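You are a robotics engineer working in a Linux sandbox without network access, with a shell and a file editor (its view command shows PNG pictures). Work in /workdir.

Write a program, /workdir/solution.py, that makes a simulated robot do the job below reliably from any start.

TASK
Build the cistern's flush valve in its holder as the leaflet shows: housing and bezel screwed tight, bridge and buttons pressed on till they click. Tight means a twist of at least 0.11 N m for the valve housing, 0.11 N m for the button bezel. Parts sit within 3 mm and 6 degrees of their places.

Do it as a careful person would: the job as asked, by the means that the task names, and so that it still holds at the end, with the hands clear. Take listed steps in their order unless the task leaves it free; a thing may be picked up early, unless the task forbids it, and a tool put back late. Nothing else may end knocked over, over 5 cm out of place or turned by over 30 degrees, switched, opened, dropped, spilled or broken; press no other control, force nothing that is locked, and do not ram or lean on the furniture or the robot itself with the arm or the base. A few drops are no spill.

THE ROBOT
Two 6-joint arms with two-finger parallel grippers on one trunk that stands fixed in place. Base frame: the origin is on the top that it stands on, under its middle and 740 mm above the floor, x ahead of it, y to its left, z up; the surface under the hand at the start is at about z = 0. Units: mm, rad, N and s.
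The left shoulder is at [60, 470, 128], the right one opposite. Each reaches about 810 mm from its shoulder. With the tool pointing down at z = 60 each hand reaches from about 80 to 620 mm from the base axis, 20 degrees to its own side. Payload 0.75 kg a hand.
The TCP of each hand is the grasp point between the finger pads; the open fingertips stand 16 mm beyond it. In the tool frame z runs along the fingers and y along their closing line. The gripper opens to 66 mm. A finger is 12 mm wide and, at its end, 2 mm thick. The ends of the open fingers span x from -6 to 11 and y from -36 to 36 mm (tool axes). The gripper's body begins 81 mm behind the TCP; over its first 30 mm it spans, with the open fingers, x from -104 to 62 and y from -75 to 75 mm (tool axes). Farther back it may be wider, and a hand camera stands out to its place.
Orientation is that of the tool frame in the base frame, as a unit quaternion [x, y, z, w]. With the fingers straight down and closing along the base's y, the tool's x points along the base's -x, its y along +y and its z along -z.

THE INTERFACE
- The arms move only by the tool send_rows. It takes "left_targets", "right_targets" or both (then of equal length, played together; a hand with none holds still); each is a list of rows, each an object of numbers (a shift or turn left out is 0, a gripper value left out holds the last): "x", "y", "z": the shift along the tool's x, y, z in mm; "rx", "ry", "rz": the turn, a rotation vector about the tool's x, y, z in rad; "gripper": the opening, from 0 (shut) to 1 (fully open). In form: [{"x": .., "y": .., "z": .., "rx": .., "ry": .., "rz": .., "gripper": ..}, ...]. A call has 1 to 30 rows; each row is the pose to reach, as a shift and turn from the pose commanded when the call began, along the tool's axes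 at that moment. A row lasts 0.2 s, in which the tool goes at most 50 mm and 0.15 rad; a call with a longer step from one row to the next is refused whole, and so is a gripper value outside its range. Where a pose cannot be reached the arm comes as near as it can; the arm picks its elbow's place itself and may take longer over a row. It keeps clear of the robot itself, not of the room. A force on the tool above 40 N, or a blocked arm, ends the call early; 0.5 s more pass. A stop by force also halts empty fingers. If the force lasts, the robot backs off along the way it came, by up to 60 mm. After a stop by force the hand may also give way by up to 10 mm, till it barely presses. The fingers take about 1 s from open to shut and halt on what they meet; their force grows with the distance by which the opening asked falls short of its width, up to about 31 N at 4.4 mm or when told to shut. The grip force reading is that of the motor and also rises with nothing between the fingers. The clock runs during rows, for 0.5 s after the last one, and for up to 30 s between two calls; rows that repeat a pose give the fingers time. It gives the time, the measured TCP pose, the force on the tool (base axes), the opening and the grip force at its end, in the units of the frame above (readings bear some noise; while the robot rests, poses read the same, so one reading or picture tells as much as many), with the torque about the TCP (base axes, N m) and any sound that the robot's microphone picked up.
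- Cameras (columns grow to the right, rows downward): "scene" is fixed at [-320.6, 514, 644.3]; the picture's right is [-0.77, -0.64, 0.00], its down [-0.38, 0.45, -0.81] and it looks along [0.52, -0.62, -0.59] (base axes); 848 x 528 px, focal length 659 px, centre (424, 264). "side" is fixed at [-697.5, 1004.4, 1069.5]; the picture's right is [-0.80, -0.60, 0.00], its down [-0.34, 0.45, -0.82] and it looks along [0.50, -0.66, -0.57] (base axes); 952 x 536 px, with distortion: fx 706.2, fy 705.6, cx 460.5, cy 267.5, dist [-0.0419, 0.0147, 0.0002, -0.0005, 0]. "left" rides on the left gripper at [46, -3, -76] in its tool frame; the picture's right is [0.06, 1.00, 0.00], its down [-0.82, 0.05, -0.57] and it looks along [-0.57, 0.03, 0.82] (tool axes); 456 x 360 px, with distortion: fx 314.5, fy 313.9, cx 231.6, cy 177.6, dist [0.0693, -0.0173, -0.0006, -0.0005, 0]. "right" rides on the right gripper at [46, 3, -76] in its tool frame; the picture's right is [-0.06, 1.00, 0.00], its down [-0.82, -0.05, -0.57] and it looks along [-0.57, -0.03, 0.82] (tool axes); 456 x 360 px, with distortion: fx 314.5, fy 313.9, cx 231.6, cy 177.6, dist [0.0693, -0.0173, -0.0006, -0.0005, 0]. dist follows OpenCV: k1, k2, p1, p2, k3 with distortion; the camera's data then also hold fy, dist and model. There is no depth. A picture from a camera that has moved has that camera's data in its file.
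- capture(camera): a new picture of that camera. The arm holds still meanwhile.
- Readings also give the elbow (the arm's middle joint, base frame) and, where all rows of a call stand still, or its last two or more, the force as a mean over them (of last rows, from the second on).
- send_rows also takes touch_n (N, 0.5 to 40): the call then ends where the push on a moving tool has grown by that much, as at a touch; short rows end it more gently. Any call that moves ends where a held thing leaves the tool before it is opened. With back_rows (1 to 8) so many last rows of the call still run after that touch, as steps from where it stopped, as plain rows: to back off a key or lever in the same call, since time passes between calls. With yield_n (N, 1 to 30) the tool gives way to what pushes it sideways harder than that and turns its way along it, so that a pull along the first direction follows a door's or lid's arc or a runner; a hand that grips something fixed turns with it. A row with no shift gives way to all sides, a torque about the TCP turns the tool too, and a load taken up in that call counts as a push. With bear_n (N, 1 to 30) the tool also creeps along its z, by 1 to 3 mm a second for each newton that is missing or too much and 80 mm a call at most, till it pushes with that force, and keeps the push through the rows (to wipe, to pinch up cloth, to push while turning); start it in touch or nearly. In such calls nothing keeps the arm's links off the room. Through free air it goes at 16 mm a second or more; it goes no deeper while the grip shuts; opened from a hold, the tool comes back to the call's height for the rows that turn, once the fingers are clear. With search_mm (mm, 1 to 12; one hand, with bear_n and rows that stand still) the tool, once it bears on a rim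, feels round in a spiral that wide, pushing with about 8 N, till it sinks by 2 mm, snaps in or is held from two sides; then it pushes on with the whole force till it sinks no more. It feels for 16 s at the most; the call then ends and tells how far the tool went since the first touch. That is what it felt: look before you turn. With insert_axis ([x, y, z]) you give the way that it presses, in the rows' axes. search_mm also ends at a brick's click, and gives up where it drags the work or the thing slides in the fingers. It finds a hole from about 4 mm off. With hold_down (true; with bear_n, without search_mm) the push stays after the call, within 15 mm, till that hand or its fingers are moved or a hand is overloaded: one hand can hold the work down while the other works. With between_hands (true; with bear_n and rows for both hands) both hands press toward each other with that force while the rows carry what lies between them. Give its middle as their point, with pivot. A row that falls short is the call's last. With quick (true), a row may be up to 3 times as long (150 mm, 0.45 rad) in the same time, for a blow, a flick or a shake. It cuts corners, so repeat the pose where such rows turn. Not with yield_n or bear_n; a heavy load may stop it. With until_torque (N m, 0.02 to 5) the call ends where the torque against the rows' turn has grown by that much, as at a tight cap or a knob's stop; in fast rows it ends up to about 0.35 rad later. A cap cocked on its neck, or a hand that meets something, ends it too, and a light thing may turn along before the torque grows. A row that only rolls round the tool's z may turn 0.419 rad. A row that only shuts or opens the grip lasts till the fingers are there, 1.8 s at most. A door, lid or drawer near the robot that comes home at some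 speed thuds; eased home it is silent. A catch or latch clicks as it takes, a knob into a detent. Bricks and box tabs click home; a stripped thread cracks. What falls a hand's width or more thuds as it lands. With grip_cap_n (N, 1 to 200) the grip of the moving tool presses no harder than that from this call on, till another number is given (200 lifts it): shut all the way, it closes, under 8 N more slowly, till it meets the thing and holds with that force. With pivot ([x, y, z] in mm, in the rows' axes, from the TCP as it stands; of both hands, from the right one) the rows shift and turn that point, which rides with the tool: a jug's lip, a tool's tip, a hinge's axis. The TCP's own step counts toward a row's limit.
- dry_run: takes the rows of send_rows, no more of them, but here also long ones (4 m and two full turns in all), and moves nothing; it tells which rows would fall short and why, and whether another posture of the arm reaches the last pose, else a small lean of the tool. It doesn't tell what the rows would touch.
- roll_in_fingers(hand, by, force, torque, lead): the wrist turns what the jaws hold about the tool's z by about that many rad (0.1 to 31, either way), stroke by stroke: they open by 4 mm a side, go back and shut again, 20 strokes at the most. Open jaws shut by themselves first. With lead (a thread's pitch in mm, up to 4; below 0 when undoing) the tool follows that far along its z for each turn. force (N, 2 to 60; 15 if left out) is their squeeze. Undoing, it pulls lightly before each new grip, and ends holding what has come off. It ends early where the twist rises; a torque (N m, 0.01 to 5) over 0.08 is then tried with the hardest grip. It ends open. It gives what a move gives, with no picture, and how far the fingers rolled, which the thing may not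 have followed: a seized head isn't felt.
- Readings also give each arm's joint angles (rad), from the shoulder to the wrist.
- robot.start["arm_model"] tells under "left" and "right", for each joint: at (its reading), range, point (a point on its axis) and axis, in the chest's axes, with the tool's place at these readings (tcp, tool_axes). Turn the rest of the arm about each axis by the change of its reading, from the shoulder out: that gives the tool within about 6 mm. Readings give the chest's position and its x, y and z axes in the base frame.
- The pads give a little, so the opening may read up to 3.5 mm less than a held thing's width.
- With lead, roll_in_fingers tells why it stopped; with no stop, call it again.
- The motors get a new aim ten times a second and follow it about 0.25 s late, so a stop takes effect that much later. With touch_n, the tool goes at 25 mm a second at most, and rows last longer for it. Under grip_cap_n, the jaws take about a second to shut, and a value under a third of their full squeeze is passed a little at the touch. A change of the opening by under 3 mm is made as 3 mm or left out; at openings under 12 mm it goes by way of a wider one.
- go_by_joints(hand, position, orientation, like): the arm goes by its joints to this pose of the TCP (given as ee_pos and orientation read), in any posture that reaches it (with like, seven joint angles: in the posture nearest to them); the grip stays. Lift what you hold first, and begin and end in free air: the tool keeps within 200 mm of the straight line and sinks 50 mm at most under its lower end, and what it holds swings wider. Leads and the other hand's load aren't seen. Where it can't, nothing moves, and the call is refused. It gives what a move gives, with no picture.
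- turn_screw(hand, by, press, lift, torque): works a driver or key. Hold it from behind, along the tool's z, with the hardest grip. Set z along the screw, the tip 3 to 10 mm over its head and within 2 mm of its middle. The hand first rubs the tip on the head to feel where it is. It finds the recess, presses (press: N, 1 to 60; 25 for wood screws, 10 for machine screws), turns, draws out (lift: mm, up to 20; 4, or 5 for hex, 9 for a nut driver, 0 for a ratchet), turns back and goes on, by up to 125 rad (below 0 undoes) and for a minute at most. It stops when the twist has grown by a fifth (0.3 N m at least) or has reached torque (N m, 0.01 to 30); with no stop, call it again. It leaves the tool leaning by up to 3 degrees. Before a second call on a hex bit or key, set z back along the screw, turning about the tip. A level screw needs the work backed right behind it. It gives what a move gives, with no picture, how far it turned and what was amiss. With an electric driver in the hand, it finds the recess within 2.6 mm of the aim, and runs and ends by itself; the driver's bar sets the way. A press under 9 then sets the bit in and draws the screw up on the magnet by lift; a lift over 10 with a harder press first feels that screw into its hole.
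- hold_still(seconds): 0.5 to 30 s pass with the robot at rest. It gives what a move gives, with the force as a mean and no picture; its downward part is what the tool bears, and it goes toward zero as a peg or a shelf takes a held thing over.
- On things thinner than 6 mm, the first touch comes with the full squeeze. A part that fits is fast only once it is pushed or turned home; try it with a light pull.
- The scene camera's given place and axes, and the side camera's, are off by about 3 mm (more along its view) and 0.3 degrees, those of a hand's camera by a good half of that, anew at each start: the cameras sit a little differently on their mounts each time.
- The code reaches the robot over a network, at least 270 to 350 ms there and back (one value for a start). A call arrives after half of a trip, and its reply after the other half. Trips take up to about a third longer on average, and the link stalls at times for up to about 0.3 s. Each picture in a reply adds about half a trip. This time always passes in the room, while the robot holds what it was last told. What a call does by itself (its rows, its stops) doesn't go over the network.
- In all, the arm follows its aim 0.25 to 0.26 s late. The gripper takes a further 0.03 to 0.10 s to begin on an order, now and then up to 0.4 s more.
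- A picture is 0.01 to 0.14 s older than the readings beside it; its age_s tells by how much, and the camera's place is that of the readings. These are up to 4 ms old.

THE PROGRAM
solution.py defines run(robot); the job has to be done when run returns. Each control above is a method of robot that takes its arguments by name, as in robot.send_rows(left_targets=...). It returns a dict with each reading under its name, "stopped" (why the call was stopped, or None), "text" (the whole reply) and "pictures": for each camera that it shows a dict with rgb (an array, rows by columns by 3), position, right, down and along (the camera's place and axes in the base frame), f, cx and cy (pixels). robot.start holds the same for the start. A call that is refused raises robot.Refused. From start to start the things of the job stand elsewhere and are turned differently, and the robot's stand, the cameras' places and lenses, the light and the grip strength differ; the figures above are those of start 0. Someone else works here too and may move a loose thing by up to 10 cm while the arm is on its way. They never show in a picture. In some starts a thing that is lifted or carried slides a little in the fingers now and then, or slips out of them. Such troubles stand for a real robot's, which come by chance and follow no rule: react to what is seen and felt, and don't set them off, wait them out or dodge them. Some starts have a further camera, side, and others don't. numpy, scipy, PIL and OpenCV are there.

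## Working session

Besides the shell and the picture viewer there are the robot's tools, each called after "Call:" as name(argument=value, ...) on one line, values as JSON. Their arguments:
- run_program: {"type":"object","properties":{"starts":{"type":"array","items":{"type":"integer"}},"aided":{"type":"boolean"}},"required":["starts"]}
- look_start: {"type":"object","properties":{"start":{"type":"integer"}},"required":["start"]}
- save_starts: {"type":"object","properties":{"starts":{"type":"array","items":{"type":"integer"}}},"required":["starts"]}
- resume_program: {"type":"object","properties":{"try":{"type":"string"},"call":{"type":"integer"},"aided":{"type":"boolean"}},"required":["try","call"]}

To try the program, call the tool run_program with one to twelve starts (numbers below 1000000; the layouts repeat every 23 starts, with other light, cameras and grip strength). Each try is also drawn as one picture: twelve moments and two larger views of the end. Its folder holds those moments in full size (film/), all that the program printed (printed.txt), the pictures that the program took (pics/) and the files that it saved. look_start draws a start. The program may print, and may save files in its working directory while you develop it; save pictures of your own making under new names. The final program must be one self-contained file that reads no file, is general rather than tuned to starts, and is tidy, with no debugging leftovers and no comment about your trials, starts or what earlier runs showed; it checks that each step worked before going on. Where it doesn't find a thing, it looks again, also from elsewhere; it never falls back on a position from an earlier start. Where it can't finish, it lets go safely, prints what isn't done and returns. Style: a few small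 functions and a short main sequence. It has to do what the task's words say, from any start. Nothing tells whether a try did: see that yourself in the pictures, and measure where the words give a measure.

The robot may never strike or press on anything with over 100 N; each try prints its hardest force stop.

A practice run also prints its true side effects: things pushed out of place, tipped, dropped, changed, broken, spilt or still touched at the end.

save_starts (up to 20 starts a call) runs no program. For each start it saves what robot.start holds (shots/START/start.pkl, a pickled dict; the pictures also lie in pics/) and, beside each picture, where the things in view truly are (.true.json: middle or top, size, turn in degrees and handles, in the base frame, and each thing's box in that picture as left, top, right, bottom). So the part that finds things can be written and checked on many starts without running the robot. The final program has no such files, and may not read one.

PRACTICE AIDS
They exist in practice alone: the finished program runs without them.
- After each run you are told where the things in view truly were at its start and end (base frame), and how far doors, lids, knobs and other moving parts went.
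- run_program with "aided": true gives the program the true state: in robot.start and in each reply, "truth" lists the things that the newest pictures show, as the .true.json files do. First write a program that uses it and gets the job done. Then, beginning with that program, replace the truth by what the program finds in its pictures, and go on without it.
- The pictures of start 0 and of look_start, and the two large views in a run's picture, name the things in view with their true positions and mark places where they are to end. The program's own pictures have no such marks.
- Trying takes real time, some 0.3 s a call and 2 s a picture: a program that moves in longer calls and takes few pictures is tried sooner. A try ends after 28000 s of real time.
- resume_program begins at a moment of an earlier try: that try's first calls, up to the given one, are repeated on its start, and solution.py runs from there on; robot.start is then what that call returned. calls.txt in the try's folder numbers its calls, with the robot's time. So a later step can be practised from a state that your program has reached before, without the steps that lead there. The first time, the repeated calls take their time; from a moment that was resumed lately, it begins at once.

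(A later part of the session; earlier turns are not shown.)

```bash
cd /workdir/dev && cat src/c_filter.py src/d_arm.py
```

```text
# ---------------------------------------------------------------- what is known, and how well

class Link:
    """A rigid link whose pose on its parent has six error states in the filter."""

    def __init__(self, belief, T, doubt, parent=None):
        self.belief, self.states = belief, slice(6 * len(belief.links), 6 * len(belief.links) + 6)
        belief.links.append(self)
        belief.doubt = np.pad(belief.doubt, (0, 6))
        self.put(T, doubt, parent)

    def put(self, T, doubt, parent=None):
        self.T, self.parent = T, parent
        self.belief.doubt[self.states] = self.belief.doubt[:, self.states] = 0
        self.loosen(doubt)

    def loosen(self, doubt):
        self.belief.doubt[self.states, self.states] += doubt

    def correct(self, change):
        self.T = self.T @ pose(*change)

    def locate(self):
        """The pose in the base frame, and its twist for a unit of each error state."""
        T, twists = self.parent.locate() if self.parent else (np.eye(4), np.zeros((6, len(self.belief.doubt))))
        twists[:, self.states] = adjoint(T @ self.T)
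        return T @ self.T, twists

    @property
    def place(self):
        return self.locate()[0]


class Joints(Link):
    """An arm's six joints; the error states are the offsets of their readings."""
    read = offset = np.zeros(6)

    def correct(self, change):
        self.offset = self.offset + change

    def locate(self):
        T, twists = self.parent.locate()
        frames = [T @ F for F in chain(self.read + self.offset)]
        twists[:, self.states] = joint_twists(frames, np.zeros(3))
        return frames[-1], twists


class Belief:
    """The Kalman filter over all links."""

    def __init__(self):
        self.links, self.doubt = [], np.zeros((0, 0))

    def between(self, frame, link):
        """The pose of a link in another's frame, its covariance, and its slope in the states."""
        (A, a), (B, b) = frame.locate(), link.locate()
        slope = adjoint(inv(B)) @ (b - a)
        return inv(A) @ B, slope @ self.doubt @ slope.T + spread(.1, .1, .1, .1, .1, .1), slope

    def update(self, frame, link, fitted, information):
        expected, doubt, slope = self.between(frame, link)
        gain = self.doubt @ slope.T
        change = gain @ np.linalg.solve(doubt, twist(inv(expected) @ fitted))
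        self.doubt -= gain @ information @ inv(np.eye(6) + doubt @ information) @ gain.T
        self.doubt = (self.doubt + self.doubt.T) / 2
        for each in self.links:
            each.correct(change[each.states])


# ---------------------------------------------------------------- the arms

UPPER_ARM, ELBOW_BEND, FOREARM, WRIST = 305.85, .19595, 300, 199.7
LOW = np.array([-3.05, -1.81, .62, -1.8, .25, -2.95])
HIGH = np.array([3.05, 1.2, 2.75, 1.8, 2.16, 2.95])


def chain(q):
    """The frames of the six joints from the shoulder; the last is the tool's."""
    steps = [pose(rz=q[0]), pose(ry=q[1]),
             pose(UPPER_ARM * np.sin(ELBOW_BEND), 0, UPPER_ARM * np.cos(ELBOW_BEND), ry=q[2]),
             pose(z=FOREARM, rz=q[3]), pose(ry=q[4]), pose(z=WRIST, rz=q[5])]
    return list(itertools.accumulate(steps, np.matmul))


def joint_twists(frames, point):
    axes = np.array([F[:3, axis] for F, axis in zip(frames, (2, 1, 1, 2, 1, 2))])
    return np.c_[np.cross(axes, point - np.array(frames)[:, :3, 3]), axes].T


def angles(T):
    """The joint angles, elbow up, for a tool pose; out of reach, those of the stretched arm."""
    x, y, z = wrist = T[:3, 3] - WRIST * T[:3, 2]
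    bend = np.arccos(np.clip((wrist @ wrist - UPPER_ARM ** 2 - FOREARM ** 2) / (2 * UPPER_ARM * FOREARM), -1, 1))
    lean = np.arctan2(np.hypot(x, y), z) - np.arctan2(FOREARM * np.sin(bend), UPPER_ARM + FOREARM * np.cos(bend))
    R = pose(ry=-lean - bend) @ pose(rz=-np.arctan2(y, x)) @ T
    return np.array([np.arctan2(y, x), lean - ELBOW_BEND, bend + ELBOW_BEND, np.arctan2(R[1, 2], R[0, 2]),
                     np.arccos(np.clip(R[2, 2], -1, 1)), np.arctan2(R[2, 1], -R[2, 0])])


STIFFNESS = np.array([200, 160, 130, 35, 65, 15])
FRICTION = np.array([[-.25, -2.5, -1.25, -.11, -.23, -.04], [.25, 1.1, 1, .11, .23, .04]])
GUARDED = np.array([ring(85, -128, -38, x=x, y=y) for x in range(-115, 24, 23) for y in (-18, 18)])
HAND_SKIN = skin(hand_shape(OPEN)[-4:], 20)
SHAKE = spread(.25, .25, .25, .08, .08, .08)


class Trouble(Exception):
    """A step has not worked."""


class Arm:
    """One arm: where it truly is, and moves that allow for the friction in its soft joints."""

    def __init__(self, robot, belief, side):
        model, chest = robot.start['arm_model'][side], pose(*np.round(robot.start['chest position']))
        self.robot, self.side, self.shoulder = robot, side, chest @ pose(*model['point'][1])
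        tool = chest @ pose(*model['tcp'], *Rotation.from_matrix(np.transpose(model['tool_axes'])).as_rotvec())
        self.mount = inv(tool) @ camera_pose(robot.start['pictures'][side])
        self.base = Link(belief, self.shoulder, spread(4, 4, 4, .4, .4, .4))
        self.joints = Joints(belief, None, np.diag(np.repeat([.4 * DEG, 2.5 * DEG], 3) ** 2), self.base)
        self.tool = Link(belief, pose(), SHAKE, self.joints)
        self.camera = Link(belief, self.mount, spread(1.5, 2.5, 2.5, .17, .17, .17), self.tool)
        self.load, self.clicked, self.halts, self.sliding, self.cast = None, False, 0, np.zeros(6), np.zeros(2)
        self.read(robot.start)

    def read(self, reply):
        self.reply, self.width = reply, reply[self.side + '_width']
        turn = Rotation.from_quat(reply[self.side + '_orientation']).as_rotvec()
        self.joints.read = angles(inv(self.shoulder) @ pose(*reply[self.side + '_ee_pos'], *turn))
        self.clicked |= any(sound in str(reply.get('heard')) for sound in ('snap', 'click'))
        self.halts += "robot's body" in reply.get('text', '')
        frames = chain(self.joints.read)
        wrench = np.r_[np.divide(reply[self.side + '_ft_force'], 1000), reply[self.side + '_moment']]
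        self.torque = -wrench @ joint_twists(frames, frames[4][:3, 3])
        self.levers, band = joint_twists(frames, carry(frames[-1], TIPS))[:3] / 1000, FRICTION[1] - FRICTION[0] + .1
        self.push = ((self.torque - FRICTION[1]) / np.maximum(-self.levers[2], .2))[1:3].max()
        self.aside = np.linalg.lstsq((self.levers / band).T, (FRICTION.mean(0) - self.torque) / band)[0][:2]

    def has_lost_load(self):
        return self.load and self.width < self.load.width - 8

    def solve(self, T):
        """The joint readings at which the tool is truly at T."""
        return angles(inv(self.base.T) @ T) - self.joints.offset

    def tool_at(self, q):
        return self.base.T @ chain(q + self.joints.offset)[-1]

    def reaches(self, T):
        q = self.solve(T)
        return ((LOW < q) & (q < HIGH)).all()

    def leeway(self, T, width):
        """How far the hand at T keeps from the zone round its own base, where the robot halts it."""
        T = chain(self.solve(T))[-1]
        gaps = [distance(np.array([ring(70, -128, 30)]), carry(T, HAND_SKIN))]
        for back in (0, 30, 60, 90):
            fingers = [[2, side * (width / 2 + 1 + back / 20), 3 - back] for side in (-1, 1)]
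            gaps.append(distance(GUARDED, carry(T, fingers)) - 11 - back / 4)
        return min(gaps)

    def outward(self, T):
        out = (T - self.shoulder)[:3, 3] * [1, 1, 0]
        return out / norm(out)

    def polar(self, bearing, reach, z, tilt):
        """A tool pose in the arm's plane; bearing and outward tilt are in degrees."""
        x, y = self.shoulder[:2, 3]
        return pose(x, y, z, rz=-np.sign(y) * bearing * DEG) @ pose(reach, ry=np.pi - tilt * DEG)

    def send(self, changes, width=None, **options):
        """Sends rows that change the joints' aim by these amounts."""
        aim = self.joints.read + self.torque / STIFFNESS
        origin = inv(chain(aim)[-1])
        rows = [dict(zip(('x', 'y', 'z', 'rx', 'ry', 'rz'), twist(origin @ chain(aim + c)[-1]).tolist())) for c in changes]
        if width is not None:
            rows[0]['gripper'] = float(np.clip(width / OPEN, 0, 1))
        try:
            self.read(self.robot.send_rows(**{self.side + '_targets': rows}, **options))
        except self.robot.Refused as refusal:
            raise Trouble(f'the {self.side} arm refuses: {refusal}') from refusal
        self.tool.put(pose(), SHAKE, self.joints)
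        if self.has_lost_load():
            raise Trouble(f'the {self.load.name} has slipped out of the fingers')

    def follow(self, path, **options):
        """Goes through these joint readings, leading each joint by what its friction holds back."""
        for first in range(0, len(path), 30):
            way, torque, changes = [self.joints.read, *path[first:first + 30]], self.torque, []
            low = np.where(self.sliding < -.3 * DEG, torque, np.minimum(FRICTION[0], torque))
            high = np.where(self.sliding > .3 * DEG, torque, np.maximum(FRICTION[1], torque))
            for last, q in itertools.pairwise(way):
                torque = np.clip(torque + 4 * STIFFNESS * (q - last), low, high)
                changes.append(q - way[0] + (torque - self.torque) / STIFFNESS)
            self.send(changes, **options)
            self.sliding = self.joints.read - way[-4:][0]
            if self.reply['stopped']:
                raise Trouble(f"the {self.side} arm was stopped: {self.reply['stopped']}")

    def line(self, goal, step=12):
        """Goes straight to a tool pose; where it is pushed sideways, it gives way instead."""
        start, here = self.tool_at(self.joints.read), self.tool.place
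        if norm(self.aside) > 4.5 + max(self.push, 0) / 8:
            goal = pose(*self.aside / 2, goal[2, 3] - here[2, 3]) @ here
        way = twist(inv(here) @ goal)
        count = int(3 + norm(way[:3]) / step + norm(way[3:]) / .1)
        self.follow([self.solve(start @ pose(*way * (i + 1) / count)) for i in range(count)])

    def strain(self, torque):
        """Brings the joints of an arm that bears on something to about these torques."""
        change = .55 * (torque - self.torque) / STIFFNESS
        self.send([change / 2, change, change])

    def bear(self, down, sideways=(0, 0)):
        """Presses with these forces at the fingertips."""
        self.strain(FRICTION[1] * [0, 1, 1, 0, 0, 0] + [*sideways, -down] @ self.levers)

    def ease(self):
        """Takes back what the arm pushes with, so that it does not spring when it lets go."""
        for _ in range(3):
            self.strain(np.clip(self.torque, *FRICTION / 2))
            if self.push < 1 and norm(self.aside) < 2 and abs(self.torque[5]) < .12:
                return

    def roll(self, angle, step=.13, **options):
        """Rolls the wrist; gives the twist that it then exerts."""
        rows = np.linspace(0, [0, 0, 0, 0, 0, angle], 2 + int(abs(angle) / step))
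        self.send([*rows[1:], rows[-1]], **options)
        return self.torque[5]

    def grip(self, width, force=200):
        self.send([np.zeros(6)] * 3, width, grip_cap_n=force)


def joint_path(corners):
    """Row-sized steps along straight lines between sets of joint angles."""
    path = []
    for a, b in itertools.pairwise(corners):
        way = [joint_twists(frames, frames[-1][:3, 3]) @ (b - a) for frames in map(chain, (a, (a + b) / 2, b))]
        count = int(.99 + max(max(norm(w[:3]) / 25, norm(w[3:]) / .11) for w in way))
        path += list(np.linspace(a, b, count + 1)[1:])
    return path + [corners[-1]]
```

```bash
cd /workdir/dev && cat src/e_world.py src/f_plan.py
```

```text
# ---------------------------------------------------------------- looking

FIXTURES = np.array([ring(50, 0, 45), ring(42, 45, 105)]
                    + [ring(26, z, z + 30, x=22 - .33 * z) for z in range(105, 560, 30)]
                    + [solid for y in (-470, 470) for solid in
                       (ring(105, 0, 12, x=60, y=y), ring(58, 12, 160, x=60, y=y), box(-130, 0, y - 55, y + 55, 0, 65))])
RACKED = 'tube', 'first rod', 'second rod'
RACK_SOCKET = np.array([ring(8, -8, 15, 5.5)])
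FOUND = {'housing': .52, 'tube': .53, 'bezel': .45, 'large button': .56}
SURE, KEPT, MISSED = .5, .33, .26


class Thing(Link):
    """A part or the holder. It is 'lost', 'loose', 'held' or 'set', and fast once screwed or clicked on."""
    fast = False

    def __init__(self, belief, name):
        super().__init__(belief, pose(), np.zeros((6, 6)))
        self.name, self.shape, self.skin = name, SHAPES[name], skin(SHAPES[name])
        self.round = not self.shape[:, X].any()
        self.middle, self.size = self.skin.mean(0), norm(self.skin - self.skin.mean(0)).max()
        self.state, self.score, self.best_score, self.sightings = 'lost', None, 0, 0
        self.least_score, self.shunned = FOUND.get(name, .38), []

    def doubtful(self):
        return self.state == 'loose' and (self.sightings < 2 or self.best_score < SURE and not self.round)

    def attitudes(self):
        """The ways in which it may rest on the table or in the rack."""
        z = 8 if self.name in RACKED else 0
        return [pose(z=z, rz=a) for a in np.arange(1 if self.round else 24) * 15 * DEG]


class World:
    """The arms and the things, kept up to date from pictures."""

    def __init__(self, robot):
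        self.robot, self.belief = robot, Belief()
        self.arms = [Arm(robot, self.belief, side) for side in ('left', 'right')]
        self.things = {name: Thing(self.belief, name) for name in SHAPES}
        self.probe = Link(self.belief, pose(), SHAKE)
        self.fixed = skin(FIXTURES, 12)

    def other(self, arm):
        return self.arms[arm is self.arms[0]]

    def known(self):
        return [thing for thing in self.things.values() if thing.state != 'lost']

    def picture(self, arm):
        picture = self.robot.capture(camera=arm.side)['pictures'][arm.side]
        arm.joints.read = angles(inv(arm.shoulder) @ camera_pose(picture) @ inv(arm.mount))
        arm.joints.loosen(np.diag(np.repeat([.01 * DEG, .04 * DEG], 3) ** 2))
        return View(picture, arm.cast)

    def gauge_camera(self, arm):
        """Finds the camera's colour cast from the table, and its place on the hand from the open fingers."""
        view, share = self.picture(arm), np.linspace(.1, .9, 15)[:, None]
        arm.cast += np.median(view.image[:90, :, 1:], axis=(0, 1)) - TABLE_COLOUR
        sides = [pair for side in (-1, 1) for pair in itertools.pairwise(finger_corners(arm.width, side))]
        points = np.vstack([a + share * (b - a) for a, b in sides])
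        tangents = np.repeat([b - a for a, b in sides], len(share), axis=0)
        T, doubt, _ = self.belief.between(arm.camera, arm.tool)
        light = view.image[..., 0]
        likely = blur(cv2.morphologyEx(np.uint8(light < np.median(light[:90]) - .4), cv2.MORPH_GRADIENT, np.ones((5, 5))), 1)
        start = view.slide(T, points, tangents, likely, 25)[1]
        score, fitted, information = view.fit(lambda _: (points, tangents, 1), start, T, doubt, likely, 8)
        if score > KEPT:
            self.belief.update(arm.camera, arm.tool, fitted, information)

    def look(self, arm):
        """Takes a picture, follows the known things in it and seeks the lost ones."""
        view = self.picture(arm)
        view.mask_fingers(inv(arm.camera.T), arm.width)
        for thing in sorted(self.known(), key=lambda thing: -min(thing.sightings, 2)):
            self.follow(view, arm, thing)
        for thing in self.things.values():
            if (thing.state == 'lost' or thing.doubtful()) and thing.name != 'holder':
                self.seek(view, arm, thing)
        holder, outlet = self.things['holder'], self.things['outlet']
        if holder.state == 'lost' and outlet.state != 'lost':
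            holder.put(outlet.T, spread(1, 1, .3, .3, .3, 1.5) + self.belief.doubt[outlet.states, outlet.states] * 4)
            holder.state = 'loose'
            self.follow(view, arm, holder)
        return view

    def sees(self, thing, arms):
        """Looks with these hands; False where the thing should be in view and is not."""
        scores = []
        for arm in arms:
            self.look(arm)
            scores += [thing.score] * (thing.score is not None)
        return max(scores, default=1) > KEPT

    def screens(self, arm, thing, T):
        """What may stand between the camera and a thing at T, in the camera's frame."""
        camera, other, middle = inv(arm.camera.place), self.other(arm), carry(T, thing.middle)
        found = [(FIXTURES, camera), (hand_shape(other.width), camera @ other.tool.place)]
        if thing.name.endswith('rod') and not thing.parent:
            found.append((RACK_SOCKET, T))
        for each in self.known():
            place = camera @ each.place
            if each is not thing and norm(np.cross(carry(place, each.middle), middle / norm(middle))) < thing.size + each.size:
                found.append((each.shape, place))
        return found

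    def follow(self, view, arm, thing):
        expected, doubt, _ = self.belief.between(arm.camera, thing)
        thing.score = None
        if not view.inside(view.project(carry(expected, thing.skin[::7]))).any() or norm(expected[:3, 3]) > 600:
            return
        screens = self.screens(arm, thing, expected)
        points, tangents, share = view.outline(thing.shape, expected, screens)
        if len(points) < 15 or share < .25:
            return
        likely = view.likely(thing.name)
        J = view.normals(expected, points, tangents)[2]
        sigma = np.sqrt(((J @ doubt) * J).sum(1).max() + 1)
        start = view.slide(expected, points, tangents, likely, int(2.5 * sigma))[1] if sigma > 2.5 else expected
        if sigma > 6 and share < .6:
            return
        thing.score, fitted, information = view.fit(lambda T: view.outline(thing.shape, T, screens), start, expected, doubt, likely, min(sigma, 3))
        change = twist(inv(expected) @ fitted)
        thing.surprise = np.sqrt(change @ np.linalg.solve(doubt, change))
        thing.debug = share, sigma
        if thing.score > KEPT and thing.surprise < 6:
            self.belief.update(arm.camera, thing, fitted, information)
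            thing.sightings, thing.best_score = thing.sightings + 1, max(thing.best_score, thing.score)
        elif thing.state == 'loose' and share > .6 and thing.score < MISSED and norm(expected[:3, 3]) < 450:
            thing.state = 'lost'

    def seeds(self, view, arm, thing):
        """Lines of sight to patches of the thing's colour and size that lie on the open table."""
        camera, table = arm.camera.place, (abs(view.hue - 60) < 20) & (view.chroma > .11)
        size = np.median(norm(thing.skin - thing.middle)) * view.lens['f'] / camera[2, 3] / 1.2
        patches = cv2.erode(view.free, np.ones((5, 5))) * view.colour(thing.name) * np.maximum(view.edge_maps.max(0), thing.name in HUES)
        for each in self.known():
            seen = carry(inv(camera) @ each.place, each.skin[::3])
            if seen[:, 2].min() > 20 and HUES.get(each.name) == HUES.get(thing.name) and each.name != 'holder':
                cv2.fillConvexPoly(patches, cv2.convexHull(np.int32(view.project(seen))), 0)
        response = (blur(patches, .6 * size) - .7 * blur(patches, 1.5 * size)) * blur(table | (view.free == 0), 1.5 * size)
        for _ in range(6):
            _, height, _, seed = cv2.minMaxLoc(response)
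            cv2.circle(response, seed, int(1.5 * size), 0, -1)
            if height > .03:
                yield np.r_[np.subtract(seed, [view.lens['cx'], view.lens['cy']]), view.lens['f']], int(size)

    def rest(self, arm, thing, attitude, sight):
        """The thing's place on a line of sight, or None where it cannot stand."""
        camera, middle = arm.camera.place, carry(attitude, thing.middle)
        ray = camera[:3, :3] @ sight
        x, y, _ = spot = camera[:3, 3] + ray * (middle[2] - camera[2, 3]) / min(ray[2], -1e-6)
        taken = any(norm(carry(each.T, each.middle)[:2] - spot[:2]) < 25 for each in self.known() if not each.parent and each is not thing)
        if -95 < x < 450 and abs(y) < 560 and norm(spot - camera[:3, 3]) < 520 and not taken and distance(FIXTURES, spot[None]):
            return pose(*spot - middle) @ attitude

    def seek(self, view, arm, thing):
        likely, camera, tries = view.likely(thing.name), inv(arm.camera.place), []
        for (sight, reach), attitude in itertools.product(self.seeds(view, arm, thing), thing.attitudes()):
            place = self.rest(arm, thing, attitude, sight)
            points, tangents, share = view.outline(thing.shape, camera @ place) if place is not None else (0, 0, 0)
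            if share > .7:
                score, slid = view.slide(camera @ place, points, tangents, likely, reach)
                place = self.rest(arm, thing, attitude, carry(slid, thing.middle))
                tries += [(score, place)] * (place is not None)
        best = max(thing.least_score, (thing.best_score + .02) * (thing.state != 'lost')), None
        vague = spread(40, 40, .3, .2, .2, .1 if thing.round else 15)
        for _, place in sorted(tries, key=lambda t: -t[0])[:4]:
            self.probe.put(place, vague)
            T, doubt, _ = self.belief.between(arm.camera, self.probe)
            screens = self.screens(arm, thing, T)
            if view.outline(thing.shape, T, screens)[2] > .55:
                score, *fit = view.fit(lambda T: view.outline(thing.shape, T, screens), T, T, doubt, likely, 2.5)
                best = max(best, (score, place, fit), key=lambda b: b[0])
        if best[1] is not None:
            thing.put(best[1], vague)
            self.belief.update(arm.camera, thing, *best[2])
            thing.state, thing.score, thing.best_score, thing.sightings = 'loose', best[0], best[0], 1


# ---------------------------------------------------------------- getting about

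PARKED = 45, 170, 280, -12
SURVEY = [(70, 170, 280, -12), (100, 170, 280, -12), (100, 290, 270, -10), (75, 300, 270, -10), (80, 330, 250, 10),
          (50, 290, 270, -10), (15, 170, 280, -12), PARKED]
LEAFLET_X, LEAFLET_LEAN = 240, .7


def leaflet_gap(world, points, spot):
    """The leaflet leans back on the holder's far side, though not over a spot where a part lies."""
    (x, y, z), ahead = points.T, world.things['outlet'].place[0, 1] > -.5
    depth, beside = LEAFLET_LEAN * z - x, abs(y) - abs(spot[1]) + 70 if abs(spot[1]) > 140 else np.inf
    return np.maximum(depth + LEAFLET_X, np.minimum(depth + spot[0] + 50, beside)).min() if ahead else np.inf


def room_for(world, arm, spared=(), other_hand=True, spot=(0, 0)):
    """A function that gives the gap between the surroundings and the hand and its load at a pose."""
    other = world.other(arm)
    points = [world.fixed] + [carry(other.tool.place, skin(hand_shape(other.width), 14))] * other_hand
    points = np.vstack(points + [carry(each.place, each.skin) for each in world.known()
                                 if each is not arm.load and each not in spared])

    def gap(T, width=arm.width, load=arm.load):
        shapes = [(hand_shape(width), T)] + ([(load.shape, T @ load.T)] if load else [])
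        near = points[norm(points - carry(T, [0, 0, -60])) < 200]
        gaps, body = [distance(shape, carry(inv(place), near)) for shape, place in shapes], carry(T, HAND_SKIN)
        return min(leaflet_gap(world, body, spot), body[:, 2].min(), *gaps)
    return gap


def above(arm, T, z, pull=0):
    """A pose over T at this height, pulled towards the arm's easy reach and tilted as far as it needs."""
    out = (T - arm.shoulder)[:3, 3] * [1, 1, 0]
    x, y, _ = T[:3, 3] + out / norm(out) * np.clip(250 - norm(out), -pull, pull)
    for tilt in np.arange(0, 40, 4) * DEG:
        raised = pose(x, y, max(z, T[2, 3]), *np.cross(out / norm(out), [0, 0, tilt])) @ pose(*-T[:3, 3]) @ T
        if arm.reaches(raised):
            return raised
    return T


def travel(world, arm, goal, width=None):
    """Takes the hand to a pose by the lowest way that keeps clear of everything."""
    start = arm.tool.place
    gap = room_for(world, arm, spot=max(tuple(T[:2, 3]) for T in (start, goal)))
    widest = max(arm.width, width or 0)
    ends = [(T[:3, 3], gap(T, widest)) for T in (start, goal)]
    standing = [each for each in list(world.things.values())[2:] if each.state in ('lost', 'loose')]
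    tallest = max((each.skin[:, 2].max() for each in standing), default=0)
    hanging = carry(arm.load.T, arm.load.skin)[:, 2].max() if arm.load else TIP
    heights = np.arange(max(min(start[2, 3], goal[2, 3]), tallest + hanging + 20), 380, 20)
    for z, pull in sorted(itertools.product(heights, (0, 70, 160)), key=sum):
        up, down = ([above(arm, T, h) for h in np.arange(T[2, 3], z + 1, 45)] + [above(arm, T, z), above(arm, T, z, pull)]
                    for T in (start, goal))
        path = joint_path([arm.solve(T) for T in [start, *up, *down[::-1], goal]])
        poses = map(arm.tool_at, sorted(path, key=lambda q: norm(q - path[len(path) // 2])))
        if all(gap(T, widest) >= min(22, *(.6 * g + .15 * norm(T[:2, 3] - p[:2]) for p, g in ends)) for T in poses):
            return arm.follow(path, width=width)
    raise Trouble(f'no free way for the {arm.side} hand')


def park(world, arm):
    travel(world, arm, arm.polar(*PARKED), OPEN)


def survey(world, arm, until=lambda: False):
    for view in SURVEY:
        if not until():
            travel(world, arm, arm.polar(*view), OPEN)
            world.look(arm)


def find(world, thing):
    """Looks all over the table for a lost thing, first on the side where it last was."""
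    for arm in sorted(world.arms, key=lambda arm: norm((arm.shoulder - thing.place)[:2, 3])):
        if thing.state == 'lost':
            park(world, world.other(arm))
            survey(world, arm, lambda: thing.state != 'lost' and thing.sightings > 1)
    if thing.state == 'lost':
        thing.least_score = max(.9 * thing.least_score, KEPT)
        raise Trouble(f'the {thing.name} is not to be seen')


def watch(world, arm, z, keep_off=None):
    """Brings the free hand to where its camera sees the valve at this height, unless it is in the way there."""
    x, y, _ = (world.things['outlet'].place - arm.shoulder)[:3, 3]
    station = arm.polar(abs(np.arctan2(y, x)) / DEG, np.hypot(x, y) - 185, max(z + 60, 170), 35)
    if keep_off is not None and norm(carry(station, [0, 0, -120])[:2] - keep_off[:2, 3]) < 240:
        park(world, arm)
    elif norm((station - arm.tool.place)[:3, 3]) > 20:
        travel(world, arm, station, OPEN)
```

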